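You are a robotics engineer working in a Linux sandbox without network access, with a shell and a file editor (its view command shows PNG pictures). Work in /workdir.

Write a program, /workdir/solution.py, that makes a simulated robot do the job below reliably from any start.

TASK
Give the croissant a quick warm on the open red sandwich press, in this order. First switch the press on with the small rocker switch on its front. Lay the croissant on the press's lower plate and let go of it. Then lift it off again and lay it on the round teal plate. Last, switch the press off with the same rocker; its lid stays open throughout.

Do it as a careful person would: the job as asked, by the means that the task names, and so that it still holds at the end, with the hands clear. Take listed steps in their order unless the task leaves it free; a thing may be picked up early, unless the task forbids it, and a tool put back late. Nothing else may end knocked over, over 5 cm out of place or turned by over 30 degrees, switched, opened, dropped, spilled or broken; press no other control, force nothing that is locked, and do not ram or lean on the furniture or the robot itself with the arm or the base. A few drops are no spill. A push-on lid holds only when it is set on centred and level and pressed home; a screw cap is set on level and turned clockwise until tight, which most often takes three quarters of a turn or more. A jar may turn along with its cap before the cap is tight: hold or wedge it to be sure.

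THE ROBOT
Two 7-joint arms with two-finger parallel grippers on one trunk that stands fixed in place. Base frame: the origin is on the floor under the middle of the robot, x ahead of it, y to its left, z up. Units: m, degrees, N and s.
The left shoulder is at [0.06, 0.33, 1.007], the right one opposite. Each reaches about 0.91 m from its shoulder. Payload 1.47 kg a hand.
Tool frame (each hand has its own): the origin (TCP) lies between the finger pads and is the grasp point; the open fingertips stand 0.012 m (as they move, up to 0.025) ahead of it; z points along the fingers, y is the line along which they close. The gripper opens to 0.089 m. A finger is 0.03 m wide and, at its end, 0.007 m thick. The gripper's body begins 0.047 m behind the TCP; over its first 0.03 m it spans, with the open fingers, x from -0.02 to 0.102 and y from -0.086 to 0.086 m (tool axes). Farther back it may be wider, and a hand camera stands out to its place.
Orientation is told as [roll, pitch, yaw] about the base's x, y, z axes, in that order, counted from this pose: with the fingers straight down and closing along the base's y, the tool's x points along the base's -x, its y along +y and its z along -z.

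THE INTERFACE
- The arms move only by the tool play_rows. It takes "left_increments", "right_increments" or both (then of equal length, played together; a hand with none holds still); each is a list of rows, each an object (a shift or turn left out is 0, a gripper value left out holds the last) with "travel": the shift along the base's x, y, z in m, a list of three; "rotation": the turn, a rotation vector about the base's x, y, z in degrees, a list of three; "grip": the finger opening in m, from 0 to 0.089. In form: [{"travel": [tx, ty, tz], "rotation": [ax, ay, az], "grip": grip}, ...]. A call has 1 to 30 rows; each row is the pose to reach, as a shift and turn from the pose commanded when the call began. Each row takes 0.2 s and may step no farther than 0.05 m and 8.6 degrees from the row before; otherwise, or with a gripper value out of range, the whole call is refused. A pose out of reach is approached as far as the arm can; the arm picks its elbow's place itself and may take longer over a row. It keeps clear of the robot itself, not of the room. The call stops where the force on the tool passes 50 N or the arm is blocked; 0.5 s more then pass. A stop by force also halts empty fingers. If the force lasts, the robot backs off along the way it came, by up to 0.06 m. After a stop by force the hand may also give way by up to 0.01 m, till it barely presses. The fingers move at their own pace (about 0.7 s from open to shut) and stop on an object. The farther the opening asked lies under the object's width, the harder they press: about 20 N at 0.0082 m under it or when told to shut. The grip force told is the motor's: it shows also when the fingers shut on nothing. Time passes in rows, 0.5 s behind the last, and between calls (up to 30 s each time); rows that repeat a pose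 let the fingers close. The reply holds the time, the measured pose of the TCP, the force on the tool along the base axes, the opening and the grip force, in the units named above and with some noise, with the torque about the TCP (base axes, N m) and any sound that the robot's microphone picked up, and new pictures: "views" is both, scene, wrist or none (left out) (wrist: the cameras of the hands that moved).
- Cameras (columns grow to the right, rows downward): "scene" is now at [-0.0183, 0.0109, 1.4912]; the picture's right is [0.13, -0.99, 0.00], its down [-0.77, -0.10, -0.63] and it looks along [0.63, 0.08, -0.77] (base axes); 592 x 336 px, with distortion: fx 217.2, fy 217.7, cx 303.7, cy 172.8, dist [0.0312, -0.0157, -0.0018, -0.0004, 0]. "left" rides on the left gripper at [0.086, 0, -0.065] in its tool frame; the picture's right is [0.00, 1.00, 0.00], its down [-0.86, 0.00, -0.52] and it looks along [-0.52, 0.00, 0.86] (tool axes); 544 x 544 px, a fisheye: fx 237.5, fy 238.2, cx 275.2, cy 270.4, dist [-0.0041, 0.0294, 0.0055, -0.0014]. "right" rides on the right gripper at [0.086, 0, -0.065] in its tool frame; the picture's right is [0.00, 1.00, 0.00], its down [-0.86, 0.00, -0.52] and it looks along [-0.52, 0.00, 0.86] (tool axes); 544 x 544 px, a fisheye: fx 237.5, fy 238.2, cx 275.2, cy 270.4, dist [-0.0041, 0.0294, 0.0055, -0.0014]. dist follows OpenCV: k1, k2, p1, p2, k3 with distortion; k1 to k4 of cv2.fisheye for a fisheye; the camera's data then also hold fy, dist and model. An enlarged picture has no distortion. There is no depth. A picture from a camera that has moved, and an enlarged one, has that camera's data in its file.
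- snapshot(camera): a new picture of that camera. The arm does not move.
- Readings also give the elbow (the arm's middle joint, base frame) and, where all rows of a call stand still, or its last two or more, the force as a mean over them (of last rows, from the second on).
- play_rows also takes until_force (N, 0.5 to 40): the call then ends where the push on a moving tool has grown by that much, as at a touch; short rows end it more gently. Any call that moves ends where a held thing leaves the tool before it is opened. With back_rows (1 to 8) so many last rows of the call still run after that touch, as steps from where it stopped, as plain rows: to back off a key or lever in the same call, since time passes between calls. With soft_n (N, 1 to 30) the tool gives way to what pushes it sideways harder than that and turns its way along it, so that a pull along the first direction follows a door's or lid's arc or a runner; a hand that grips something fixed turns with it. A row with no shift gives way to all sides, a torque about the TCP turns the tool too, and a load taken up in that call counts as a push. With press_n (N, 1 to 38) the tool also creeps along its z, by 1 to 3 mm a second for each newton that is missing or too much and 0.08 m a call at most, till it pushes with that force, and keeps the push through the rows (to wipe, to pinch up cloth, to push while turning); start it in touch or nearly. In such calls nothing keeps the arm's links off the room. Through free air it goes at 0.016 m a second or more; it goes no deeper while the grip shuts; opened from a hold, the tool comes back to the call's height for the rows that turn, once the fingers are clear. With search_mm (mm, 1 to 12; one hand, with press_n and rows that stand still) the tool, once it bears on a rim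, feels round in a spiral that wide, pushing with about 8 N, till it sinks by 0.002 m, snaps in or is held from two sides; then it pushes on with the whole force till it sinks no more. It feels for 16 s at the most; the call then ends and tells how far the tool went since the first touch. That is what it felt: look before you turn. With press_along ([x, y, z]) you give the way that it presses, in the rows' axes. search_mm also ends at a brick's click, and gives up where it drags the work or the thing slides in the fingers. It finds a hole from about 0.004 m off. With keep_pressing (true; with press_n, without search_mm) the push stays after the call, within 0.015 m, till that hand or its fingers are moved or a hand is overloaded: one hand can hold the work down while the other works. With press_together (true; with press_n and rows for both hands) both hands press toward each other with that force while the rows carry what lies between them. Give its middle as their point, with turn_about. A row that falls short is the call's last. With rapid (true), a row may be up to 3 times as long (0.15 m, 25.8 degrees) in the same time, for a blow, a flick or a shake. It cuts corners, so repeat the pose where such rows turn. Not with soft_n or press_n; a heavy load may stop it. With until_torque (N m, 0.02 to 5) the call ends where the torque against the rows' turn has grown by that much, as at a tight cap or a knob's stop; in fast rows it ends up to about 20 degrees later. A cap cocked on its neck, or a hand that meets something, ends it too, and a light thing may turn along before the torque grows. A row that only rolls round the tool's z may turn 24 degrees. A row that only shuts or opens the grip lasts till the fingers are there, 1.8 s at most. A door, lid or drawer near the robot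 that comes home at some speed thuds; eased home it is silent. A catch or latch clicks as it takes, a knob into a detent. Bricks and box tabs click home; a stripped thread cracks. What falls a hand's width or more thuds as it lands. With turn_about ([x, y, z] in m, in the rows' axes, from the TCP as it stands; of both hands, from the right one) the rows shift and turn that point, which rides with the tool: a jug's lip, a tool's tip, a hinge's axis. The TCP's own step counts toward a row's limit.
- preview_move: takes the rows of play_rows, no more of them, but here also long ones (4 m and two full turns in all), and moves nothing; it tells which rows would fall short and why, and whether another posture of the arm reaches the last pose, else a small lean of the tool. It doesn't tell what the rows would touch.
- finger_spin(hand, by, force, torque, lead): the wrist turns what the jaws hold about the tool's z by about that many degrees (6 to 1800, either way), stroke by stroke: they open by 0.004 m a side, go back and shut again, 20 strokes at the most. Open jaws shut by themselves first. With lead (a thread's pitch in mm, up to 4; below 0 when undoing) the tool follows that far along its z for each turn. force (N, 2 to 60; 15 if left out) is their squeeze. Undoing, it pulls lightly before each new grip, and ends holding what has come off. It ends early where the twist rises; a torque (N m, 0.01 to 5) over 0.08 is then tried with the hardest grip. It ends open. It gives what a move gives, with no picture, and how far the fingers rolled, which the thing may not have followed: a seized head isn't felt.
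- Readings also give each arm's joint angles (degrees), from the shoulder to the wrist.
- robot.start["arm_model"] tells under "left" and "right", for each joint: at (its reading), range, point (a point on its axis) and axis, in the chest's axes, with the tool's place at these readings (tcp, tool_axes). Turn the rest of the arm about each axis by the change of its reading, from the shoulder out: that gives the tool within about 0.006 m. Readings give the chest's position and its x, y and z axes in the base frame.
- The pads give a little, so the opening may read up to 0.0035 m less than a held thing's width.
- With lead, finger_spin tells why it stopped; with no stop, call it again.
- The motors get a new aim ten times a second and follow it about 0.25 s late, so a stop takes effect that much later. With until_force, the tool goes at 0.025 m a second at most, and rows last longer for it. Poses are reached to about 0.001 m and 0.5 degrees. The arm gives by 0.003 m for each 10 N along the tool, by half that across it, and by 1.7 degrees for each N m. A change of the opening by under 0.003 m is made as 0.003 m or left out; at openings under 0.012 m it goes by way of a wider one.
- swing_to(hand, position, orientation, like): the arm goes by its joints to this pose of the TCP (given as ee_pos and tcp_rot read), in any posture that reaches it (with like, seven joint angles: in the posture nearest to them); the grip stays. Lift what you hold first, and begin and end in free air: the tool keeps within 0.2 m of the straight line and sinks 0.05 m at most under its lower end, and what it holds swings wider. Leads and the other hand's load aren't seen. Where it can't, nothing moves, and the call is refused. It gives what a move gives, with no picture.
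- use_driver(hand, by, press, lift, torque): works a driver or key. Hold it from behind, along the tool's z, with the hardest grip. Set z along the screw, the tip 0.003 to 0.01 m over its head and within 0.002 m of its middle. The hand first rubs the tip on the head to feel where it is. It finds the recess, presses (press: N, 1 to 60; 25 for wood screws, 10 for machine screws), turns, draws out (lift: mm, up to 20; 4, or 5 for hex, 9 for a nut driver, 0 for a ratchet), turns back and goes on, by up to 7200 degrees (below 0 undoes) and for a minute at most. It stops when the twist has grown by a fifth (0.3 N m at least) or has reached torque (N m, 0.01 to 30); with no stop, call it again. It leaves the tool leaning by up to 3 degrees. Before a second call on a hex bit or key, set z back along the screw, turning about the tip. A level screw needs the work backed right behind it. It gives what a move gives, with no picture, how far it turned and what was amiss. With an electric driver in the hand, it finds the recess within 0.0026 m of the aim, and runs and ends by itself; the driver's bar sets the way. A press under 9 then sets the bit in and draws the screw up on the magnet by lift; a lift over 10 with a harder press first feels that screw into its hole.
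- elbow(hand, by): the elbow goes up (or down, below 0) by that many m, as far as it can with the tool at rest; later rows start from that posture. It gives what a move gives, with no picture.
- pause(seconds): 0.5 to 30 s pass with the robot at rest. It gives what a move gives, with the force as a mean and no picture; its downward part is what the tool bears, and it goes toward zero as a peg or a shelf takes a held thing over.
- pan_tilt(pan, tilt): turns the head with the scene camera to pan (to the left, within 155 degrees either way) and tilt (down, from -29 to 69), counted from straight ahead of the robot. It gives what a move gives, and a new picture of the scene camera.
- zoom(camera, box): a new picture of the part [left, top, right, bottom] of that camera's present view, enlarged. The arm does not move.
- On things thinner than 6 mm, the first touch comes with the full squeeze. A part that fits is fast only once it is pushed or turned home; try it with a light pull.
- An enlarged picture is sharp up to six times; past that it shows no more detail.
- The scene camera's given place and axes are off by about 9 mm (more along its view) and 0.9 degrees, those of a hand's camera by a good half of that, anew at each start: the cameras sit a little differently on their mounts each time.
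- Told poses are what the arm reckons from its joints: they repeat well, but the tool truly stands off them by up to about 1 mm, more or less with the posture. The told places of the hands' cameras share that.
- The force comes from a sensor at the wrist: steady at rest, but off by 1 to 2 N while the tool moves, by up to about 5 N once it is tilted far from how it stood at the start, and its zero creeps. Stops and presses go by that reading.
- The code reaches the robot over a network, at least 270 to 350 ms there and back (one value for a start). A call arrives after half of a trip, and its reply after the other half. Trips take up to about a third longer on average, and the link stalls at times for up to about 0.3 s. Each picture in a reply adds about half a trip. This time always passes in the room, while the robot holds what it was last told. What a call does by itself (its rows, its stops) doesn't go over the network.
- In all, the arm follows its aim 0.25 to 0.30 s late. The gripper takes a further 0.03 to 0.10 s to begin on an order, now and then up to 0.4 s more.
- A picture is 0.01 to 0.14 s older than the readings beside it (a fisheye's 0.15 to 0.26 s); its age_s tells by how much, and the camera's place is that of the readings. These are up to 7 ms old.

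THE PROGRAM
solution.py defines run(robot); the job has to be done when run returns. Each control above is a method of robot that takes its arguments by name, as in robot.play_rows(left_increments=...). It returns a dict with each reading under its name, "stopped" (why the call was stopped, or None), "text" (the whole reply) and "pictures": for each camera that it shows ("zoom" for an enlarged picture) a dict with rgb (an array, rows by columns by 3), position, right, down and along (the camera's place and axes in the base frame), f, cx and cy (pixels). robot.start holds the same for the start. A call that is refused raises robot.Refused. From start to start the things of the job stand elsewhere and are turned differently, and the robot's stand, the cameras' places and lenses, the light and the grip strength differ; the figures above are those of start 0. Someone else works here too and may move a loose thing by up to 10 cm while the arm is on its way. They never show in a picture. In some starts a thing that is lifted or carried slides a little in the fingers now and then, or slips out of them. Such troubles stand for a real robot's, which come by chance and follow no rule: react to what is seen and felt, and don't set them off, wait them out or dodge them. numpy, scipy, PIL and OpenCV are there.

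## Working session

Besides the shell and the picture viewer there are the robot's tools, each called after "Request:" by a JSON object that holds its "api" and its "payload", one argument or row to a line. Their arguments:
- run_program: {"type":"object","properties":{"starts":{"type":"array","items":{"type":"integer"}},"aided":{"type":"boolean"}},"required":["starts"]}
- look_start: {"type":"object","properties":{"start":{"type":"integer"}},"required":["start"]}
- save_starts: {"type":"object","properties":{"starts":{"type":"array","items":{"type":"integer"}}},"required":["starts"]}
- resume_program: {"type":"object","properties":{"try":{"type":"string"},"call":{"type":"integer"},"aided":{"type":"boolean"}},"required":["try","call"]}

Start 0 reads:
time_s: 0.0
left_ee_pos: [0.3655, 0.1406, 1.2311]
left_tcp_rot: [0.0, 0.0, 0.0]
left_contact_force: [0.0, 0.0, 0.0]
left_ft_torque: [0.0, 0.0, 0.0]
left_gripper_width: 0.0888
left_gripper_force: 0.0
left_joint angles: [55.6, -15.2, -17.9, 87.2, -4.9, 107.2, -143.2]
left_elbow: [0.0571, 0.3631, 1.3029]
right_ee_pos: [0.3344, -0.6214, 1.1646]
right_tcp_rot: [0.0, 0.0, 0.1]
right_contact_force: [0.0, 0.0, 0.0]
right_ft_torque: [0.0, 0.0, 0.0]
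right_gripper_width: 0.0888
right_gripper_force: 0.1
right_joint angles: [-53.0, -12.2, 5.2, 97.2, 1.1, 95.0, 132.2]
right_elbow: [0.057, -0.318, 1.304]
chest position: [-0.0001, 0.0002, 1.007]
chest axes: [[1.0, 0.0004, 0.0], [-0.0004, 1.0, 0.0], [0.0, 0.0, 1.0]]
head pan, tilt: [7.4, 50.8]
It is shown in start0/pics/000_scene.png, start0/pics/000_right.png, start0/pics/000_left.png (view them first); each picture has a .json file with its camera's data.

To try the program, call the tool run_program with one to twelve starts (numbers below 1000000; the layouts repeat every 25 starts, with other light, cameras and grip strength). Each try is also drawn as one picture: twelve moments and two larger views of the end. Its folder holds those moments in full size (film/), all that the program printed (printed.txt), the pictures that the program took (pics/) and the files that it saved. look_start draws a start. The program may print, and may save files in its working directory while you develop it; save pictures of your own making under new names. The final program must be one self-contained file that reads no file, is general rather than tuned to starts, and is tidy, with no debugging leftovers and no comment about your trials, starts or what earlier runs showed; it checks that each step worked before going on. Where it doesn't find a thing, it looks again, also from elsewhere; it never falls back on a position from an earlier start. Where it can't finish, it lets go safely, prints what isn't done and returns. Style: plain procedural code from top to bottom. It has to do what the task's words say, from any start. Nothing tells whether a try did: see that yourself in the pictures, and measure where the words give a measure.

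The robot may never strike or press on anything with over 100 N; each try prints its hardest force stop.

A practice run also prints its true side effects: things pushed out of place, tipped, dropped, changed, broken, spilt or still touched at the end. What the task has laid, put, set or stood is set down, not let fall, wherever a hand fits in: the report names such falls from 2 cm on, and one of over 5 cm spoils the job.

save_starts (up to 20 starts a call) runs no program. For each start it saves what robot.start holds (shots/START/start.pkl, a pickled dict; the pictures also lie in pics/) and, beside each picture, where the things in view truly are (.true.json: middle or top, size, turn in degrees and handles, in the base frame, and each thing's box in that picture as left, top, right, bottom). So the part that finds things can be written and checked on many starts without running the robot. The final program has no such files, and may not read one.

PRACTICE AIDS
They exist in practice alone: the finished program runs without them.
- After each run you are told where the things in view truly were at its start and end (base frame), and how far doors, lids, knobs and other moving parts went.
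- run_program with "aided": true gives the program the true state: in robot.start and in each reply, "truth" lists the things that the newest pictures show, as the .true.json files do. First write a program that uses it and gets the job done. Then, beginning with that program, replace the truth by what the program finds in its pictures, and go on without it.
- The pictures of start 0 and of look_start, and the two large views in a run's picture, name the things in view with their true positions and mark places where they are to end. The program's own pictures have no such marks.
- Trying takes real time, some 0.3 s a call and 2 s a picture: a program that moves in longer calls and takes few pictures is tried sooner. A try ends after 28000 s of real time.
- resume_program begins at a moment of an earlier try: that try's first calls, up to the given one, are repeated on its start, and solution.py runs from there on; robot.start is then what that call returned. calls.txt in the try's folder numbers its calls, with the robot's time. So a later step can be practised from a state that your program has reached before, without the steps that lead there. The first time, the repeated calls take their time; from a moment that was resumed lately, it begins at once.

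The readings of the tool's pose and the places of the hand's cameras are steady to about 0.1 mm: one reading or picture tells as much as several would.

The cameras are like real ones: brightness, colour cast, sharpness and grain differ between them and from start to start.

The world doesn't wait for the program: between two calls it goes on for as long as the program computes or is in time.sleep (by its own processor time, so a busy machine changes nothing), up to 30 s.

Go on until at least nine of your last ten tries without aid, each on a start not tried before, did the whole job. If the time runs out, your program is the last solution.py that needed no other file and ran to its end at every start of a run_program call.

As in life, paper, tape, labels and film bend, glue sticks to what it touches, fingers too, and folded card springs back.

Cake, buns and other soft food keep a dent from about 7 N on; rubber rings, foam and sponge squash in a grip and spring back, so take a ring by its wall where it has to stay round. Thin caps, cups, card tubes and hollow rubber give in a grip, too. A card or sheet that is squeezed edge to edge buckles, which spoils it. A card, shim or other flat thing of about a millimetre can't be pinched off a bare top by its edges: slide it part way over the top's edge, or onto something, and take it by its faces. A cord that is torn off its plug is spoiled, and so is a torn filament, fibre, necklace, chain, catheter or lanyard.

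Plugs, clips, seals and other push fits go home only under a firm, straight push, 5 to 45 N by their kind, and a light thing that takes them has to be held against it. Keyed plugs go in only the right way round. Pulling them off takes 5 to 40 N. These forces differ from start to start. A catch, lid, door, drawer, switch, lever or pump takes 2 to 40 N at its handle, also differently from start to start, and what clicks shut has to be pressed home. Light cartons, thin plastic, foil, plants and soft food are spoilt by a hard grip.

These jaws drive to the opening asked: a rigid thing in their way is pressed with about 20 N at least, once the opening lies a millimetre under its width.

```bash
cd /workdir; ls -laR . | head -50; cat start0/pics/*.json; nproc; python3 -c "import cv2,scipy,numpy;print(cv2.__version__,scipy.__version__,numpy.__version__)"; pip list 2>/dev/null
```

```text
.:
total 16
drwxr-xr-x  4 agent agent 4096 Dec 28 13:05 .
drwxr-xr-x 22 root  root  4096 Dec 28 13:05 ..
drwxr-xr-x  2 agent agent 4096 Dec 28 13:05 pics
drwxr-xr-x  3 agent agent 4096 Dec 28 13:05 start0

./pics:
total 8
drwxr-xr-x 2 agent agent 4096 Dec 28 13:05 .
drwxr-xr-x 4 agent agent 4096 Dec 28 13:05 ..

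./start0:
total 12
drwxr-xr-x 3 agent agent 4096 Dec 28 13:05 .
drwxr-xr-x 4 agent agent 4096 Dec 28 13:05 ..
drwxr-xr-x 2 agent agent 4096 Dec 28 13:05 pics

./start0/pics:
total 1020
drwxr-xr-x 2 agent agent   4096 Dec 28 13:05 .
drwxr-xr-x 3 agent agent   4096 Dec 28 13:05 ..
-rw-r--r-- 1 agent agent    268 Jan  1  1970 000_left.json
-rw-r--r-- 1 agent agent 405184 Jan  1  1970 000_left.png
-rw-r--r-- 1 agent agent    273 Jan  1  1970 000_right.json
-rw-r--r-- 1 agent agent 352653 Jan  1  1970 000_right.png
-rw-r--r-- 1 agent agent    278 Jan  1  1970 000_scene.json
-rw-r--r-- 1 agent agent 260239 Jan  1  1970 000_scene.png
{"position": [0.2785, 0.1401, 1.2956], "right": [-0.0018, 1.0, 0.0016], "down": [0.856, 0.0007, 0.517], "along": [0.517, 0.0023, -0.856], "f": 237.5, "cx": 275.2, "cy": 270.4, "fy": 238.2, "dist": [-0.0041, 0.0294, 0.0055, -0.0014], "model": "fisheye", "age_s": 0.193}{"position": [0.2483, -0.6226, 1.2295], "right": [-0.0019, 1.0, 0.0017], "down": [0.8561, 0.0008, 0.5168], "along": [0.5168, 0.0024, -0.8561], "f": 237.5, "cx": 275.2, "cy": 270.4, "fy": 238.2, "dist": [-0.0041, 0.0294, 0.0055, -0.0014], "model": "fisheye", "age_s": 0.206}{"position": [-0.0183, 0.0109, 1.4912], "right": [0.1296, -0.9916, 0.0], "down": [-0.7679, -0.1004, -0.6326], "along": [0.6273, 0.082, -0.7744], "f": 217.2, "cx": 303.7, "cy": 172.8, "fy": 217.7, "dist": [0.0312, -0.0157, -0.0018, -0.0004, 0], "model": "radial", "age_s": 0.082}2
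4.12.0 1.16.1 2.3.5
```

View /workdir/start0/pics/000_scene.png

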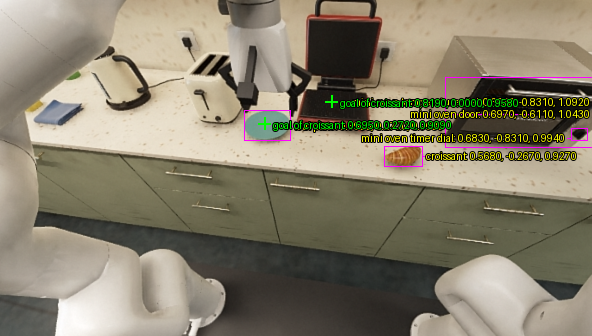

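View /workdir/start0/pics/000_right.png

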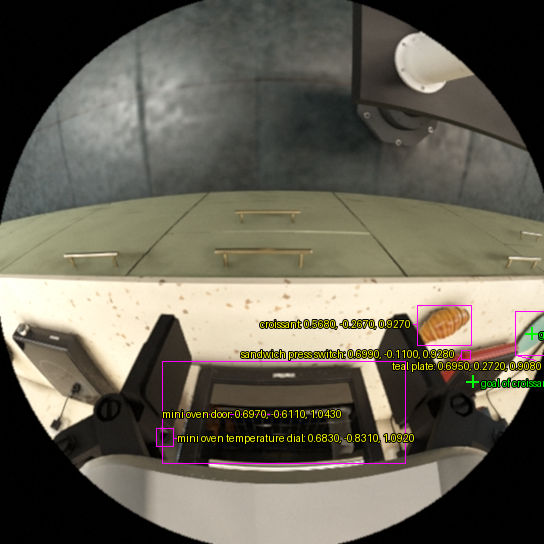

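View /workdir/start0/pics/000_left.png

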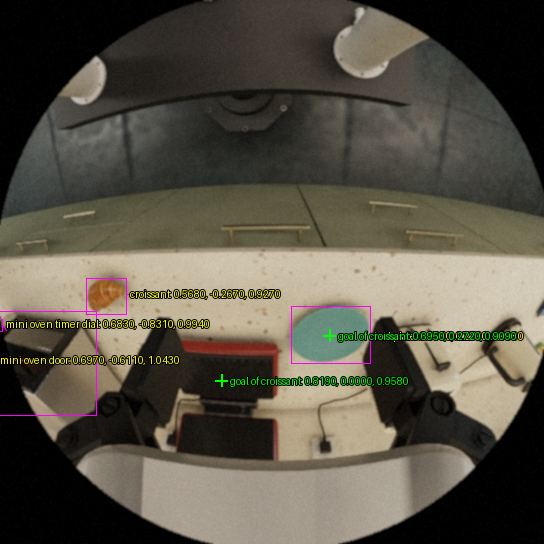

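Request:
{"api": "save_starts", "payload": {
  "starts": [0,1,2,3,4,5,6,7,8,9,10,11,12,13,14]
}}

```text
shots/0: start.pkl, pics/000_scene.true.json, pics/000_right.true.json, pics/000_left.true.json
shots/1: start.pkl, pics/000_scene.true.json, pics/000_right.true.json, pics/000_left.true.json
shots/2: start.pkl, pics/000_scene.true.json, pics/000_right.true.json, pics/000_left.true.json
shots/3: start.pkl, pics/000_scene.true.json, pics/000_right.true.json, pics/000_left.true.json
shots/4: start.pkl, pics/000_scene.true.json, pics/000_right.true.json, pics/000_left.true.json
shots/5: start.pkl, pics/000_scene.true.json, pics/000_right.true.json, pics/000_left.true.json
shots/6: start.pkl, pics/000_scene.true.json, pics/000_right.true.json, pics/000_left.true.json
shots/7: start.pkl, pics/000_scene.true.json, pics/000_right.true.json, pics/000_left.true.json
shots/8: start.pkl, pics/000_scene.true.json, pics/000_right.true.json, pics/000_left.true.json
shots/9: start.pkl, pics/000_scene.true.json, pics/000_right.true.json, pics/000_left.true.json
shots/10: start.pkl, pics/000_scene.true.json, pics/000_right.true.json, pics/000_left.true.json
shots/11: start.pkl, pics/000_scene.true.json, pics/000_right.true.json, pics/000_left.true.json
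shots/12: start.pkl, pics/000_scene.true.json, pics/000_right.true.json, pics/000_left.true.json
shots/13: start.pkl, pics/000_scene.true.json, pics/000_right.true.json, pics/000_left.true.json
shots/14: start.pkl, pics/000_scene.true.json, pics/000_right.true.json, pics/000_left.true.json
```

```bash
cd /workdir; ls -R shots | head -40; ls pics | head; for f in $(find . -name '*true.json' | grep -E '/0/|start0' | head -3); do echo $f; cat $f; echo; done
```

```text
shots:
0
1
10
11
12
13
14
2
3
4
5
6
7
8
9

shots/0:
pics
start.pkl

shots/0/pics:
000_left.json
000_left.png
000_left.true.json
000_right.json
000_right.png
000_right.true.json
000_scene.json
000_scene.png
000_scene.true.json

shots/1:
pics
start.pkl

shots/1/pics:
000_left.json
000_left.png
000_left.true.json
./shots/0/pics/000_scene.true.json
{"time_s": 0.0, "things": [{"name": "sandwich press switch", "centre": [0.699, -0.11, 0.928], "handles": [[0.697, -0.11, 0.921]], "moves": "turns", "axis": [0.0, -1.0, 0.0], "pivot": [0.701, -0.11, 0.928], "now": -7.0, "shut_open": [-7.0, 7.0]}, {"name": "croissant", "centre": [0.568, -0.267, 0.927], "size": [0.14, 0.066, 0.054], "yaw": -62.0, "tilt": 0, "foot_top_z": [0.9, 0.954], "box": [384, 146, 422, 166]}, {"name": "second sandwich press plate", "top": [0.819, 0.0, 0.958], "size": [0.25, 0.179], "yaw": -90.0}, {"name": "teal plate", "centre": [0.695, 0.272, 0.908], "size": [0.19, 0.19, 0.016], "yaw": -5.0, "tilt": 0, "foot_top_z": [0.9, 0.916], "box": [244, 110, 290, 140]}, {"name": "mini oven door", "centre": [0.697, -0.611, 1.043], "handles": [[0.653, -0.607, 1.138]], "moves": "turns", "axis": [0.0, -1.0, 0.0], "pivot": [0.697, -0.65, 0.922], "now": -0.0, "shut_open": [0.0, 88.0], "box": [445, 77, 612, 147]}, {"name": "mini oven temperature dial", "centre": [0.683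, -0.831, 1.092], "handles": [[0.685, -0.831, 1.092]], "moves": "turns", "axis": [1.0, 0.0, 0.0], "pivot": [0.693, -0.831, 1.092], "now": -0.0, "shut_open": [0.0, 270.0], "box": [599, 103, 616, 117]}, {"name": "mini oven timer dial", "centre": [0.683, -0.831, 0.994], "handles": [[0.685, -0.831, 0.994]], "moves": "turns", "axis": [1.0, 0.0, 0.0], "pivot": [0.693, -0.831, 0.994], "now": 0.0, "shut_open": [0.0, 270.0], "box": [571, 128, 587, 140]}]}
./shots/0/pics/000_right.true.json
{"time_s": 0.0, "things": [{"name": "sandwich press switch", "centre": [0.699, -0.11, 0.928], "handles": [[0.697, -0.11, 0.921]], "moves": "turns", "axis": [0.0, -1.0, 0.0], "pivot": [0.701, -0.11, 0.928], "now": -7.0, "shut_open": [-7.0, 7.0], "box": [461, 350, 470, 359]}, {"name": "croissant", "centre": [0.568, -0.267, 0.927], "size": [0.14, 0.066, 0.054], "yaw": -62.0, "tilt": 0, "foot_top_z": [0.9, 0.954], "box": [417, 305, 471, 345]}, {"name": "second sandwich press plate", "top": [0.819, 0.0, 0.958], "size": [0.25, 0.179], "yaw": -90.0}, {"name": "teal plate", "centre": [0.695, 0.272, 0.908], "size": [0.19, 0.19, 0.016], "yaw": -5.0, "tilt": 0, "foot_top_z": [0.9, 0.916], "box": [515, 311, 556, 355]}, {"name": "mini oven door", "centre": [0.697, -0.611, 1.043], "handles": [[0.653, -0.607, 1.138]], "moves": "turns", "axis": [0.0, -1.0, 0.0], "pivot": [0.697, -0.65, 0.922], "now": -0.0, "shut_open": [0.0, 88.0], "box": [162, 361, 405, 463]}, {"name": "mini oven temperature dial", "centre": [0.683, -0.831, 1.092], "handles": [[0.685, -0.831, 1.092]], "moves": "turns", "axis": [1.0, 0.0, 0.0], "pivot": [0.693, -0.831, 1.092], "now": -0.0, "shut_open": [0.0, 270.0], "box": [156, 428, 173, 446]}, {"name": "mini oven timer dial", "centre": [0.683, -0.831, 0.994], "handles": [[0.685, -0.831, 0.994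]], "moves": "turns", "axis": [1.0, 0.0, 0.0], "pivot": [0.693, -0.831, 0.994], "now": 0.0, "shut_open": [0.0, 270.0]}]}
./shots/0/pics/000_left.true.json
{"time_s": 0.0, "things": [{"name": "sandwich press switch", "centre": [0.699, -0.11, 0.928], "handles": [[0.697, -0.11, 0.921]], "moves": "turns", "axis": [0.0, -1.0, 0.0], "pivot": [0.701, -0.11, 0.928], "now": -7.0, "shut_open": [-7.0, 7.0]}, {"name": "croissant", "centre": [0.568, -0.267, 0.927], "size": [0.14, 0.066, 0.054], "yaw": -62.0, "tilt": 0, "foot_top_z": [0.9, 0.954], "box": [86, 278, 126, 314]}, {"name": "second sandwich press plate", "top": [0.819, 0.0, 0.958], "size": [0.25, 0.179], "yaw": -90.0}, {"name": "teal plate", "centre": [0.695, 0.272, 0.908], "size": [0.19, 0.19, 0.016], "yaw": -5.0, "tilt": 0, "foot_top_z": [0.9, 0.916], "box": [291, 306, 370, 363]}, {"name": "mini oven door", "centre": [0.697, -0.611, 1.043], "handles": [[0.653, -0.607, 1.138]], "moves": "turns", "axis": [0.0, -1.0, 0.0], "pivot": [0.697, -0.65, 0.922], "now": -0.0, "shut_open": [0.0, 88.0], "box": [-6, 311, 96, 415]}, {"name": "mini oven temperature dial", "centre": [0.683, -0.831, 1.092], "handles": [[0.685, -0.831, 1.092]], "moves": "turns", "axis": [1.0, 0.0, 0.0], "pivot": [0.693, -0.831, 1.092], "now": -0.0, "shut_open": [0.0, 270.0]}, {"name": "mini oven timer dial", "centre": [0.683, -0.831, 0.994], "handles": [[0.685, -0.831, 0.994]], "moves": "turns", "axis": [1.0, 0.0, 0.0], "pivot": [0.693, -0.831, 0.994], "now": 0.0, "shut_open": [0.0, 270.0], "box": [-6, 319, 2, 331]}]}
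```

```bash
cd /workdir; cat > /tmp/s.py <<'E'
import pickle,json,glob,numpy as np,cv2
for s in range(15):
    st=pickle.load(open(f'shots/{s}/start.pkl','rb'))
    if s==0:
        for k,v in st.items():
            if k!='pictures': print(k, repr(v)[:1800])
        print({k:(v if k!='rgb' else v.shape) for k,v in st['pictures']['left'].items()})
    T={}
    for c in ['scene','left','right']:
        for t in json.load(open(f'shots/{s}/pics/000_{c}.true.json'))['things']:
            T[t['name']]=t
    print('---',s,st['left_ee_pos'],st['right_ee_pos'],st['left_tcp_rot'],st['right_tcp_rot'],st['pictures']['scene']['position'],st.get('head pan, tilt'))
    for n,t in T.items():
        if 'oven' in n: continue
        print('  ',{k:v for k,v in t.items() if k not in('box','moves','tilt')})
    print('   others', [n for n in T if 'oven' in n])
ims=[cv2.imread(f'shots/{s}/pics/000_scene.png') for s in range(15)]
cv2.imwrite('/tmp/m.png',np.vstack([np.hstack(ims[i*3:i*3+3]) for i in range(5)]))
E
python3 /tmp/s.py
```

```text
stopped None
text 'time_s: 0.0\nleft_ee_pos: [0.3655, 0.1406, 1.2311]\nleft_tcp_rot: [0.0, 0.0, 0.0]\nleft_contact_force: [0.0, 0.0, 0.0]\nleft_ft_torque: [0.0, 0.0, 0.0]\nleft_gripper_width: 0.0888\nleft_gripper_force: 0.0\nleft_joint angles: [55.6, -15.2, -17.9, 87.2, -4.9, 107.2, -143.2]\nleft_elbow: [0.0571, 0.3631, 1.3029]\nright_ee_pos: [0.3344, -0.6214, 1.1646]\nright_tcp_rot: [0.0, 0.0, 0.1]\nright_contact_force: [0.0, 0.0, 0.0]\nright_ft_torque: [0.0, 0.0, 0.0]\nright_gripper_width: 0.0888\nright_gripper_force: 0.1\nright_joint angles: [-53.0, -12.2, 5.2, 97.2, 1.1, 95.0, 132.2]\nright_elbow: [0.057, -0.318, 1.304]\nchest position: [-0.0001, 0.0002, 1.007]\nchest axes: [[1.0, 0.0004, 0.0], [-0.0004, 1.0, 0.0], [0.0, 0.0, 1.0]]\nhead pan, tilt: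 [7.4, 50.8]'
time_s 0.0
left_ee_pos [0.3655, 0.1406, 1.2311]
left_tcp_rot [0.0, 0.0, 0.0]
left_contact_force [0.0, 0.0, 0.0]
left_ft_torque [0.0, 0.0, 0.0]
left_gripper_width 0.0888
left_gripper_force 0.0
left_joint angles [55.6, -15.2, -17.9, 87.2, -4.9, 107.2, -143.2]
left_elbow [0.0571, 0.3631, 1.3029]
right_ee_pos [0.3344, -0.6214, 1.1646]
right_tcp_rot [0.0, 0.0, 0.1]
right_contact_force [0.0, 0.0, 0.0]
right_ft_torque [0.0, 0.0, 0.0]
right_gripper_width 0.0888
right_gripper_force 0.1
right_joint angles [-53.0, -12.2, 5.2, 97.2, 1.1, 95.0, 132.2]
right_elbow [0.057, -0.318, 1.304]
chest position [-0.0001, 0.0002, 1.007]
chest axes [[1.0, 0.0004, 0.0], [-0.0004, 1.0, 0.0], [0.0, 0.0, 1.0]]
head pan, tilt [7.4, 50.8]
arm_model {'left': {'at': [55.56, -15.21, -17.92, 87.24, -4.86, 107.21, -143.19], 'range': [[-175.0, 175.0], [-116.0, 118.0], [-175.0, 175.0], [-3.0, 181.0], [-175.0, 175.0], [-95.0, 178.0], [-175.0, 175.0]], 'point': [[0.06, 0.33, 0.0], [0.06, 0.33, 0.0], [0.0165, 0.3934, 0.2827], [0.0571, 0.3628, 0.2958], [0.3048, 0.1858, 0.4709], [0.3048, 0.1858, 0.4709], [0.3656, 0.1403, 0.3739]], 'axis': [[0.0, 0.0, -1.0], [0.8247, 0.5656, 0.0], [0.1484, -0.2164, -0.965], [0.6167, 0.7831, -0.0808], [-0.7651, 0.572, -0.2958], [0.5988, 0.8009, 0.0002], [0.0, -0.0002, 1.0]], 'slides': [False, False, False, False, False, False, False], 'tcp': [0.3656, 0.1404, 0.2241], 'tool_axes': [[-1.0, -0.0005, 0.0], [-0.0005, 1.0, 0.0002], [0.0, 0.0002, -1.0]]}, 'right': {'at': [-52.96, -12.2, 5.2, 97.17, 1.09, 95.0, 132.16], 'range': [[-175.0, 175.0], [-116.0, 118.0], [-175.0, 175.0], [-3.0, 181.0], [-175.0, 175.0], [-95.0, 178.0], [-175.0, 175.0]], 'point': [[0.06, -0.33, 0.0], [0.06, -0.33, 0.0], [0.0227, -0.2806, 0.2864], [0.0573, -0.3185, 0.2974], [0.2831, -0.5653, 0.4043], [0.2831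, -0.5653, 0.4043], [0.3341, -0.6215, 0.3073]], 'axis': [[0.0, 0.0, 1.0], [0.7982, 0.6023, 0.0], [-0.1273, 0.1687, 0.9774], [0.7417, 0.6705, -0.0191], [0.6693, -0.7379, 0.0868], [0.7407, 0.6719, -0.0002], [-0.0004, 0.0001, -1.0]], 'slides': [False, False, False, False, False, False, False], 'tcp': [0.3341, -0.6215, 0.1575], 'tool_axes': [[-1.0, -0.0008, 0.0004], [-0.0008, 1.0, 0.0001], [-0.0004, 0.0001, -1.0]]}}
{'position': array([0.2785, 0.1401, 1.2956]), 'right': array([-0.0018,  1.    ,  0.0016]), 'down': array([8.56e-01, 7.00e-04, 5.17e-01]), 'along': array([ 0.517 ,  0.0023, -0.856 ]), 'f': 237.5, 'cx': 275.2, 'cy': 270.4, 'fy': 238.2, 'dist': array([-0.0041,  0.0294,  0.0055, -0.0014]), 'model': 'fisheye', 'age_s': 0.193, 'rgb': (544, 544, 3)}
--- 0 [0.3655, 0.1406, 1.2311] [0.3344, -0.6214, 1.1646] [0.0, 0.0, 0.0] [0.0, 0.0, 0.1] [-0.0183  0.0109  1.4912] [7.4, 50.8]
   {'name': 'sandwich press switch', 'centre': [0.699, -0.11, 0.928], 'handles': [[0.697, -0.11, 0.921]], 'axis': [0.0, -1.0, 0.0], 'pivot': [0.701, -0.11, 0.928], 'now': -7.0, 'shut_open': [-7.0, 7.0]}
   {'name': 'croissant', 'centre': [0.568, -0.267, 0.927], 'size': [0.14, 0.066, 0.054], 'yaw': -62.0, 'foot_top_z': [0.9, 0.954]}
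   {'name': 'second sandwich press plate', 'top': [0.819, 0.0, 0.958], 'size': [0.25, 0.179], 'yaw': -90.0}
   {'name': 'teal plate', 'centre': [0.695, 0.272, 0.908], 'size': [0.19, 0.19, 0.016], 'yaw': -5.0, 'foot_top_z': [0.9, 0.916]}
   others ['mini oven door', 'mini oven temperature dial', 'mini oven timer dial']
--- 1 [0.3105, 0.0788, 1.2378] [0.3386, -0.1966, 1.2315] [0.0, 0.0, 0.0] [-0.1, 0.0, 0.1] [-0.0099 -0.0176  1.506 ] [-10.8, 41.2]
   {'name': 'sandwich press switch', 'centre': [0.699, -0.16, 0.928], 'handles': [[0.697, -0.16, 0.921]], 'axis': [0.0, -1.0, 0.0], 'pivot': [0.701, -0.16, 0.928], 'now': -7.0, 'shut_open': [-7.0, 7.0]}
   {'name': 'croissant', 'centre': [0.795, -0.418, 0.927], 'size': [0.14, 0.066, 0.054], 'yaw': 19.0, 'foot_top_z': [0.9, 0.954]}
   {'name': 'second sandwich press plate', 'top': [0.819, -0.05, 0.958], 'size': [0.25, 0.179], 'yaw': -90.0}
   {'name': 'teal plate', 'centre': [0.708, 0.237, 0.908], 'size': [0.19, 0.19, 0.016], 'yaw': 10.0, 'foot_top_z': [0.9, 0.916]}
   others []
--- 2 [0.3775, 0.1044, 1.1382] [0.329, -0.2121, 1.2198] [0.0, 0.0, 0.1] [0.0, 0.1, 0.1] [-0.0204 -0.025   1.4925] [-17.0, 49.9]
   {'name': 'sandwich press switch', 'centre': [0.699, -0.16, 0.928], 'handles': [[0.697, -0.16, 0.921]], 'axis': [0.0, -1.0, 0.0], 'pivot': [0.701, -0.16, 0.928], 'now': -7.0, 'shut_open': [-7.0, 7.0]}
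   {'name': 'croissant', 'centre': [0.595, -0.414, 0.927], 'size': [0.14, 0.066, 0.054], 'yaw': 10.0, 'foot_top_z': [0.9, 0.954]}
   {'name': 'second sandwich press plate', 'top': [0.819, -0.05, 0.958], 'size': [0.25, 0.179], 'yaw': -90.0}
   {'name': 'teal plate', 'centre': [0.796, 0.243, 0.908], 'size': [0.19, 0.19, 0.016], 'yaw': -99.0, 'foot_top_z': [0.9, 0.916]}
   others []
--- 3 [0.3821, 0.0854, 1.1496] [0.326, -0.2173, 1.2206] [0.0, 0.0, 0.0] [-0.1, 0.1, 0.0] [-0.005  -0.0131  1.5149] [-7.7, 35.9]
   {'name': 'sandwich press switch', 'centre': [0.699, -0.16, 0.928], 'handles': [[0.697, -0.16, 0.921]], 'axis': [0.0, -1.0, 0.0], 'pivot': [0.701, -0.16, 0.928], 'now': -7.0, 'shut_open': [-7.0, 7.0]}
   {'name': 'croissant', 'centre': [0.606, -0.274, 0.927], 'size': [0.14, 0.066, 0.054], 'yaw': 58.0, 'foot_top_z': [0.9, 0.954]}
   {'name': 'second sandwich press plate', 'top': [0.819, -0.05, 0.958], 'size': [0.25, 0.179], 'yaw': -90.0}
   {'name': 'teal plate', 'centre': [0.676, 0.249, 0.908], 'size': [0.19, 0.19, 0.016], 'yaw': 94.0, 'foot_top_z': [0.9, 0.916]}
   others []
--- 4 [0.3672, 0.137, 1.1723] [0.3471, -0.1804, 1.1831] [0.0, 0.0, 0.1] [0.0, 0.0, 0.0] [ 5.000e-04 -9.000e-04  1.529e+00] [-0.5, 27.9]
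   {'name': 'sandwich press switch', 'centre': [0.699, -0.16, 0.928], 'handles': [[0.697, -0.16, 0.921]], 'axis': [0.0, -1.0, 0.0], 'pivot': [0.701, -0.16, 0.928], 'now': -7.0, 'shut_open': [-7.0, 7.0]}
   {'name': 'croissant', 'centre': [0.845, -0.263, 0.927], 'size': [0.14, 0.066, 0.054], 'yaw': 1.0, 'foot_top_z': [0.9, 0.954]}
   {'name': 'second sandwich press plate', 'top': [0.819, -0.05, 0.958], 'size': [0.25, 0.179], 'yaw': -90.0}
   {'name': 'teal plate', 'centre': [0.777, 0.244, 0.908], 'size': [0.19, 0.19, 0.016], 'yaw': -173.0, 'foot_top_z': [0.9, 0.916]}
   others []
--- 5 [0.3887, 0.5008, 1.2302] [0.3172, 0.0455, 1.1657] [-0.2, 0.1, -0.2] [0.0, 0.0, 0.0] [-0.0165  0.0372  1.505 ] [23.5, 41.9]
   {'name': 'sandwich press switch', 'centre': [0.643, 0.346, 0.928], 'handles': [[0.641, 0.344, 0.921]], 'axis': [0.71, -0.71, 0.0], 'pivot': [0.644, 0.347, 0.928], 'now': -7.0, 'shut_open': [-7.0, 7.0]}
   {'name': 'croissant', 'centre': [0.755, 0.147, 0.927], 'size': [0.14, 0.066, 0.054], 'yaw': 79.0, 'foot_top_z': [0.9, 0.954]}
   {'name': 'second sandwich press plate', 'top': [0.65, 0.508, 0.958], 'size': [0.25, 0.179], 'yaw': -45.0}
   {'name': 'teal plate', 'centre': [0.438, 0.705, 0.908], 'size': [0.19, 0.19, 0.016], 'yaw': 46.0, 'foot_top_z': [0.9, 0.916]}
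   {'name': 'sandwich press', 'centre': [0.662, 0.52, 0.934], 'size': [0.3, 0.263, 0.067], 'yaw': -45.0, 'foot_top_z': [0.9, 0.967]}
   {'name': 'toaster lever', 'centre': [0.269, 0.835, 1.026], 'handles': [[0.185, 0.751, 1.063]], 'axis': [0.0, 0.0, -1.0], 'now': -0.0, 'shut_open': [0.0, 0.076]}
   {'name': 'toaster browning dial', 'centre': [0.213, 0.736, 0.938], 'handles': [[0.213, 0.736, 0.938]], 'axis': [0.71, 0.71, 0.0], 'pivot': [0.217, 0.741, 0.938], 'now': 100.0, 'shut_open': [0.0, 250.0]}
   {'name': 'sandwich press plate', 'centre': [0.777, 0.636, 1.106], 'handles': [[0.792, 0.65, 1.265]], 'axis': [-0.71, 0.71, 0.0], 'pivot': [0.745, 0.604, 0.971], 'now': 100.0, 'shut_open': [0.0, 100.0]}
   {'name': 'toaster', 'centre': [0.291, 0.857, 0.995], 'size': [0.17, 0.27, 0.19], 'yaw': -45.0, 'foot_top_z': [0.9, 1.09]}
   others []
--- 6 [0.3739, 0.1173, 1.1843] [0.3403, -0.1929, 1.2174] [0.0, 0.0, 0.0] [0.0, 0.0, 0.1] [-0.018  -0.0155  1.4927] [-10.4, 49.8]
   {'name': 'sandwich press switch', 'centre': [0.699, -0.16, 0.928], 'handles': [[0.697, -0.16, 0.921]], 'axis': [0.0, -1.0, 0.0], 'pivot': [0.701, -0.16, 0.928], 'now': -7.0, 'shut_open': [-7.0, 7.0]}
   {'name': 'croissant', 'centre': [0.739, -0.414, 0.927], 'size': [0.14, 0.066, 0.054], 'yaw': 15.0, 'foot_top_z': [0.9, 0.954]}
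   {'name': 'second sandwich press plate', 'top': [0.819, -0.05, 0.958], 'size': [0.25, 0.179], 'yaw': -90.0}
   {'name': 'teal plate', 'centre': [0.784, 0.242, 0.908], 'size': [0.19, 0.19, 0.016], 'yaw': 87.0, 'foot_top_z': [0.9, 0.916]}
   others []
--- 7 [0.3809, 0.0911, 1.1569] [0.343, -0.1883, 1.1548] [0.0, 0.0, 0.1] [-0.1, 0.1, 0.0] [-8.0000e-03  2.0000e-04  1.5066e+00] [0.1, 40.9]
   {'name': 'sandwich press switch', 'centre': [0.699, -0.16, 0.928], 'handles': [[0.697, -0.16, 0.921]], 'axis': [0.0, -1.0, 0.0], 'pivot': [0.701, -0.16, 0.928], 'now': -7.0, 'shut_open': [-7.0, 7.0]}
   {'name': 'croissant', 'centre': [0.644, -0.39, 0.927], 'size': [0.14, 0.066, 0.054], 'yaw': 175.0, 'foot_top_z': [0.9, 0.954]}
   {'name': 'second sandwich press plate', 'top': [0.819, -0.05, 0.958], 'size': [0.25, 0.179], 'yaw': -90.0}
   {'name': 'teal plate', 'centre': [0.75, 0.23, 0.908], 'size': [0.19, 0.19, 0.016], 'yaw': 90.0, 'foot_top_z': [0.9, 0.916]}
   others []
--- 8 [0.3832, 0.0779, 1.1715] [0.3111, -0.2373, 1.1893] [0.0, -0.1, 0.1] [0.0, 0.0, 0.0] [-0.0094 -0.014   1.5059] [-8.6, 41.3]
   {'name': 'sandwich press switch', 'centre': [0.699, -0.16, 0.928], 'handles': [[0.697, -0.16, 0.921]], 'axis': [0.0, -1.0, 0.0], 'pivot': [0.701, -0.16, 0.928], 'now': -7.0, 'shut_open': [-7.0, 7.0]}
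   {'name': 'croissant', 'centre': [0.641, -0.514, 0.927], 'size': [0.14, 0.066, 0.054], 'yaw': -104.0, 'foot_top_z': [0.9, 0.954]}
   {'name': 'second sandwich press plate', 'top': [0.819, -0.05, 0.958], 'size': [0.25, 0.179], 'yaw': -90.0}
   {'name': 'teal plate', 'centre': [0.702, 0.239, 0.908], 'size': [0.19, 0.19, 0.016], 'yaw': -176.0, 'foot_top_z': [0.9, 0.916]}
   others []
--- 9 [0.3833, 0.083, 1.2114] [0.3514, -0.1738, 1.2154] [0.1, 0.0, 0.1] [0.0, 0.0, 0.0] [-0.0017 -0.0154  1.5251] [-8.7, 30.1]
   {'name': 'sandwich press switch', 'centre': [0.699, -0.16, 0.928], 'handles': [[0.697, -0.16, 0.921]], 'axis': [0.0, -1.0, 0.0], 'pivot': [0.701, -0.16, 0.928], 'now': -7.0, 'shut_open': [-7.0, 7.0]}
   {'name': 'croissant', 'centre': [0.608, -0.339, 0.927], 'size': [0.14, 0.066, 0.054], 'yaw': 143.0, 'foot_top_z': [0.9, 0.954]}
   {'name': 'second sandwich press plate', 'top': [0.819, -0.05, 0.958], 'size': [0.25, 0.179], 'yaw': -90.0}
   {'name': 'teal plate', 'centre': [0.664, 0.234, 0.908], 'size': [0.19, 0.19, 0.016], 'yaw': 75.0, 'foot_top_z': [0.9, 0.916]}
   others []
--- 10 [0.3847, 0.0728, 1.2227] [0.3281, -0.2132, 1.2137] [0.0, 0.0, 0.0] [0.1, 0.0, 0.1] [-0.014  -0.0152  1.4984] [-9.8, 46.0]
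   {'name': 'sandwich press switch', 'centre': [0.699, -0.21, 0.928], 'handles': [[0.697, -0.21, 0.921]], 'axis': [0.0, -1.0, 0.0], 'pivot': [0.701, -0.21, 0.928], 'now': -7.0, 'shut_open': [-7.0, 7.0]}
   {'name': 'croissant', 'centre': [0.601, -0.524, 0.927], 'size': [0.14, 0.066, 0.054], 'yaw': 1.0, 'foot_top_z': [0.9, 0.954]}
   {'name': 'second sandwich press plate', 'top': [0.819, -0.1, 0.958], 'size': [0.25, 0.179], 'yaw': -90.0}
   {'name': 'teal plate', 'centre': [0.805, 0.192, 0.908], 'size': [0.19, 0.19, 0.016], 'yaw': 176.0, 'foot_top_z': [0.9, 0.916]}
   others []
--- 11 [0.3654, 0.1407, 1.2012] [0.3317, -0.2078, 1.205] [0.2, 0.1, 0.0] [0.0, 0.0, 0.0] [-0.0027 -0.0085  1.5195] [-4.9, 33.3]
   {'name': 'sandwich press switch', 'centre': [0.699, -0.16, 0.928], 'handles': [[0.697, -0.16, 0.921]], 'axis': [0.0, -1.0, 0.0], 'pivot': [0.701, -0.16, 0.928], 'now': -7.0, 'shut_open': [-7.0, 7.0]}
   {'name': 'croissant', 'centre': [0.527, -0.264, 0.927], 'size': [0.14, 0.066, 0.054], 'yaw': 67.0, 'foot_top_z': [0.9, 0.954]}
   {'name': 'second sandwich press plate', 'top': [0.819, -0.05, 0.958], 'size': [0.25, 0.179], 'yaw': -90.0}
   {'name': 'teal plate', 'centre': [0.75, 0.23, 0.908], 'size': [0.19, 0.19, 0.016], 'yaw': 90.0, 'foot_top_z': [0.9, 0.916]}
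   others []
--- 12 [0.3857, 0.0694, 1.2224] [0.3387, -0.1967, 1.227] [0.0, -0.1, 0.2] [0.1, -0.1, 0.0] [-0.0158 -0.0142  1.4954] [-9.3, 47.9]
   {'name': 'sandwich press switch', 'centre': [0.699, -0.16, 0.928], 'handles': [[0.697, -0.16, 0.921]], 'axis': [0.0, -1.0, 0.0], 'pivot': [0.701, -0.16, 0.928], 'now': -7.0, 'shut_open': [-7.0, 7.0]}
   {'name': 'croissant', 'centre': [0.55, -0.503, 0.927], 'size': [0.14, 0.066, 0.054], 'yaw': -116.0, 'foot_top_z': [0.9, 0.954]}
   {'name': 'second sandwich press plate', 'top': [0.819, -0.05, 0.958], 'size': [0.25, 0.179], 'yaw': -90.0}
   {'name': 'teal plate', 'centre': [0.71, 0.23, 0.908], 'size': [0.19, 0.19, 0.016], 'yaw': 97.0, 'foot_top_z': [0.9, 0.916]}
   others []
--- 13 [0.3775, 0.1048, 1.2083] [0.3605, -0.1516, 1.1481] [0.0, 0.0, 0.1] [-0.2, 0.0, 0.1] [-0.0149  0.0243  1.5   ] [15.6, 45.0]
   {'name': 'sandwich press switch', 'centre': [0.699, -0.11, 0.928], 'handles': [[0.697, -0.11, 0.921]], 'axis': [0.0, -1.0, 0.0], 'pivot': [0.701, -0.11, 0.928], 'now': -7.0, 'shut_open': [-7.0, 7.0]}
   {'name': 'croissant', 'centre': [0.845, -0.322, 0.927], 'size': [0.14, 0.066, 0.054], 'yaw': -82.0, 'foot_top_z': [0.9, 0.954]}
   {'name': 'second sandwich press plate', 'top': [0.819, 0.0, 0.958], 'size': [0.25, 0.179], 'yaw': -90.0}
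   {'name': 'teal plate', 'centre': [0.593, 0.28, 0.908], 'size': [0.19, 0.19, 0.016], 'yaw': 101.0, 'foot_top_z': [0.9, 0.916]}
   others []
--- 14 [0.3825, 0.0843, 1.2293] [0.3451, -0.1855, 1.2265] [0.0, 0.0, 0.1] [0.0, 0.0, 0.0] [-0.0086 -0.024   1.5114] [-14.4, 38.0]
   {'name': 'sandwich press switch', 'centre': [0.699, -0.16, 0.928], 'handles': [[0.697, -0.16, 0.921]], 'axis': [0.0, -1.0, 0.0], 'pivot': [0.701, -0.16, 0.928], 'now': -7.0, 'shut_open': [-7.0, 7.0]}
   {'name': 'croissant', 'centre': [0.633, -0.393, 0.927], 'size': [0.14, 0.066, 0.054], 'yaw': 155.0, 'foot_top_z': [0.9, 0.954]}
   {'name': 'second sandwich press plate', 'top': [0.819, -0.05, 0.958], 'size': [0.25, 0.179], 'yaw': -90.0}
   {'name': 'teal plate', 'centre': [0.767, 0.244, 0.908], 'size': [0.19, 0.19, 0.016], 'yaw': 93.0, 'foot_top_z': [0.9, 0.916]}
   others []
```

View /tmp/m.png

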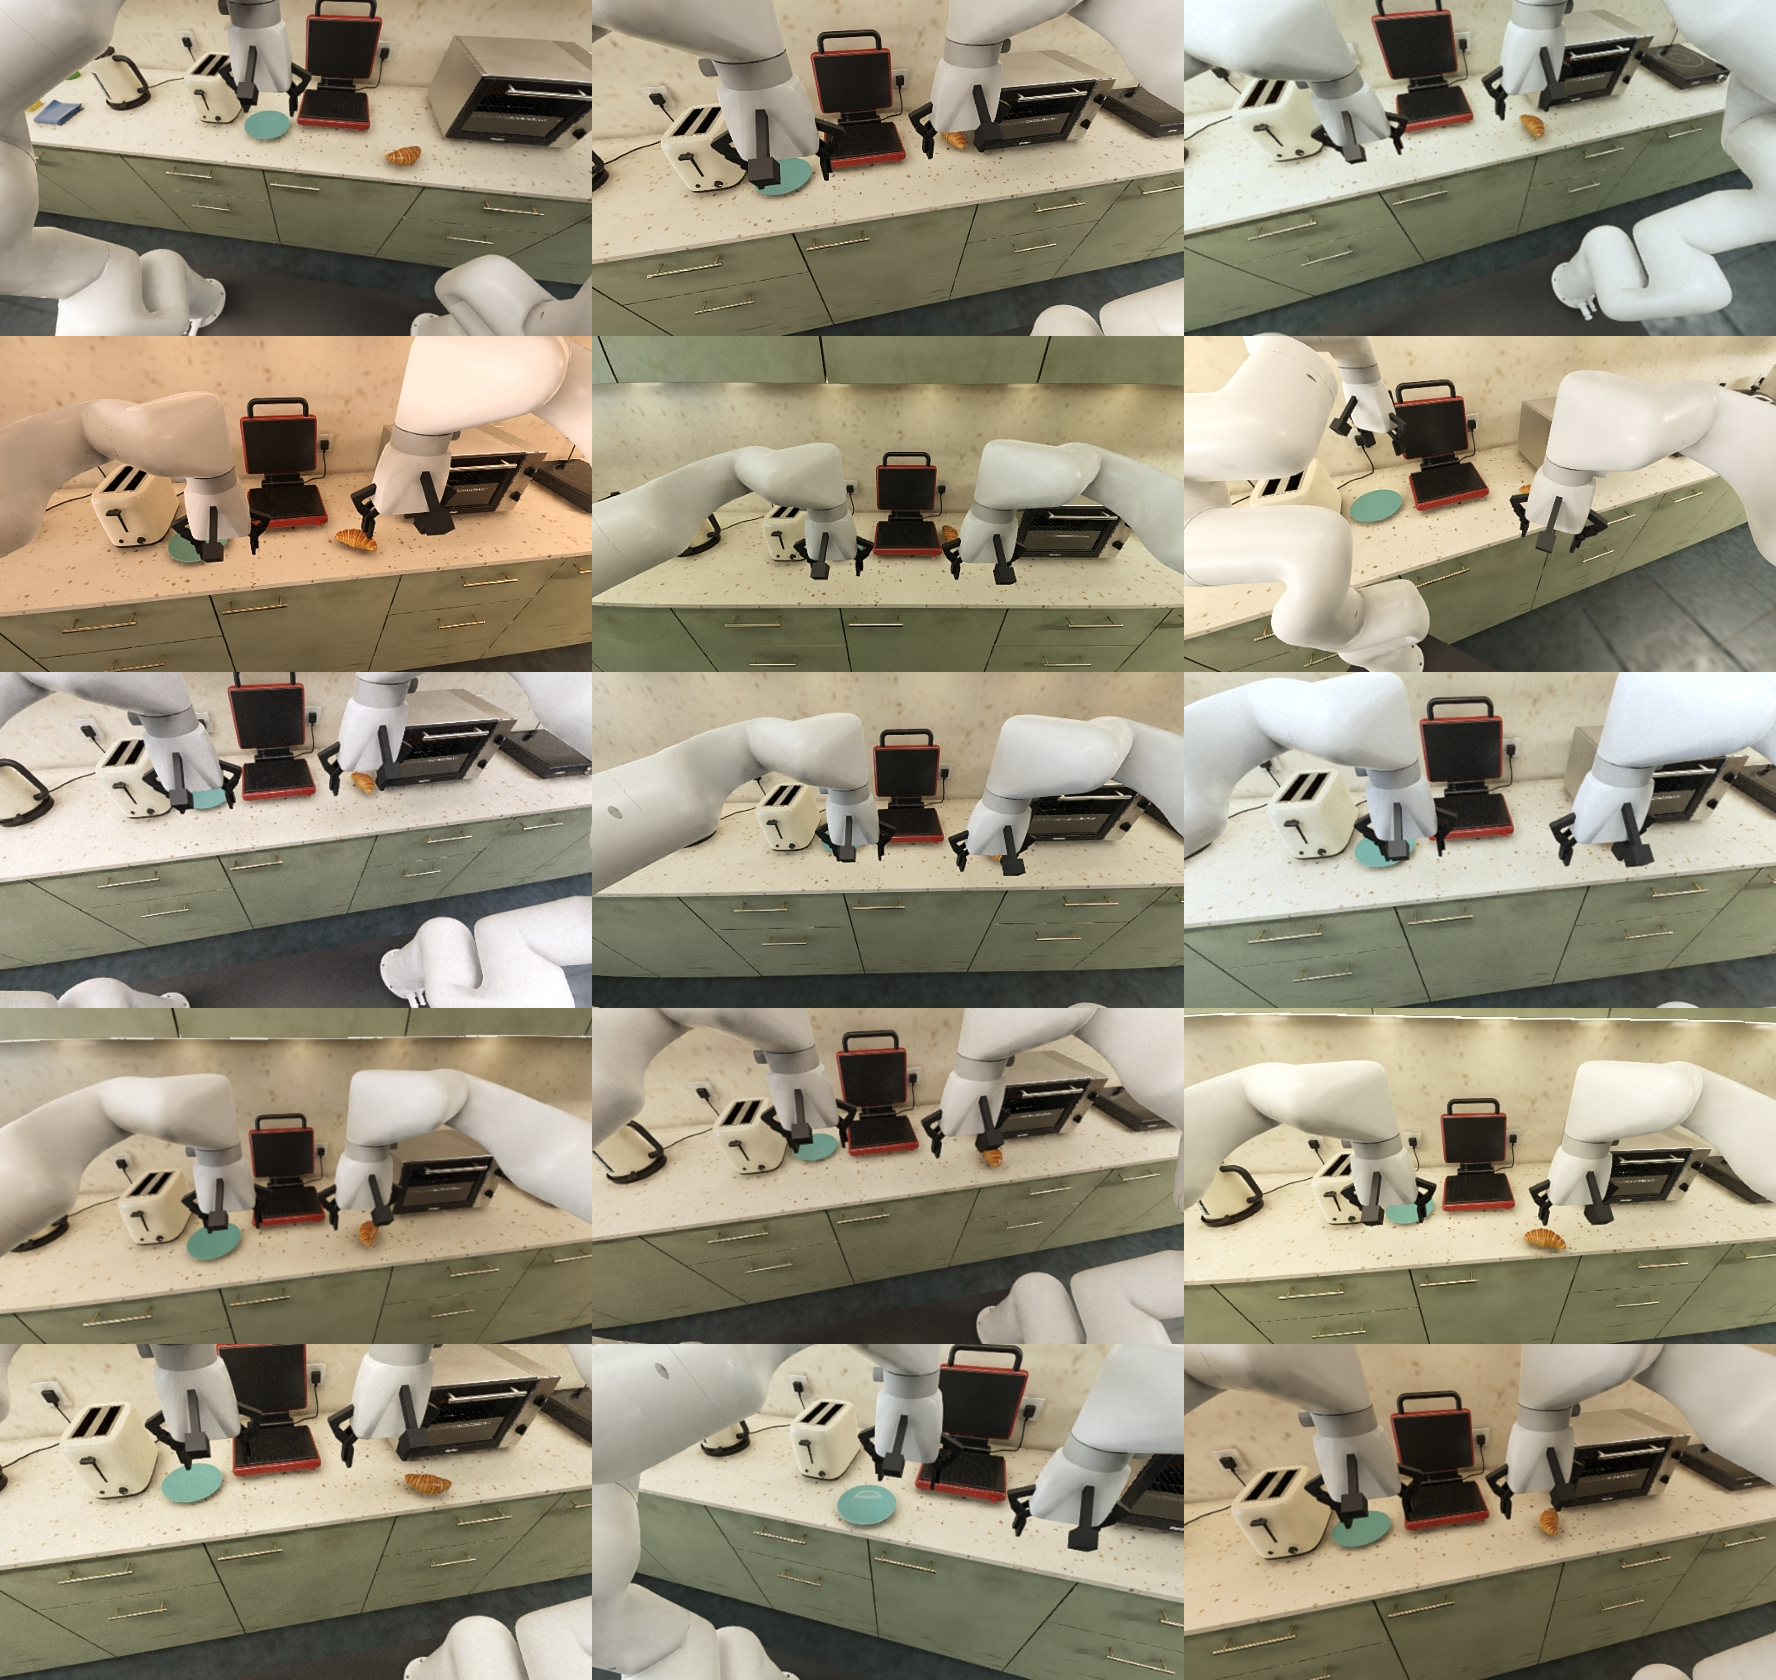

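Request:
{"api": "save_starts", "payload": {
  "starts": [15,16,17,18,19,20,21,22,23,24]
}}

```text
shots/15: start.pkl, pics/000_scene.true.json, pics/000_right.true.json, pics/000_left.true.json
shots/16: start.pkl, pics/000_scene.true.json, pics/000_right.true.json, pics/000_left.true.json
shots/17: start.pkl, pics/000_scene.true.json, pics/000_right.true.json, pics/000_left.true.json
shots/18: start.pkl, pics/000_scene.true.json, pics/000_right.true.json, pics/000_left.true.json
shots/19: start.pkl, pics/000_scene.true.json, pics/000_right.true.json, pics/000_left.true.json
shots/20: start.pkl, pics/000_scene.true.json, pics/000_right.true.json, pics/000_left.true.json
shots/21: start.pkl, pics/000_scene.true.json, pics/000_right.true.json, pics/000_left.true.json
shots/22: start.pkl, pics/000_scene.true.json, pics/000_right.true.json, pics/000_left.true.json
shots/23: start.pkl, pics/000_scene.true.json, pics/000_right.true.json, pics/000_left.true.json
shots/24: start.pkl, pics/000_scene.true.json, pics/000_right.true.json, pics/000_left.true.json
```

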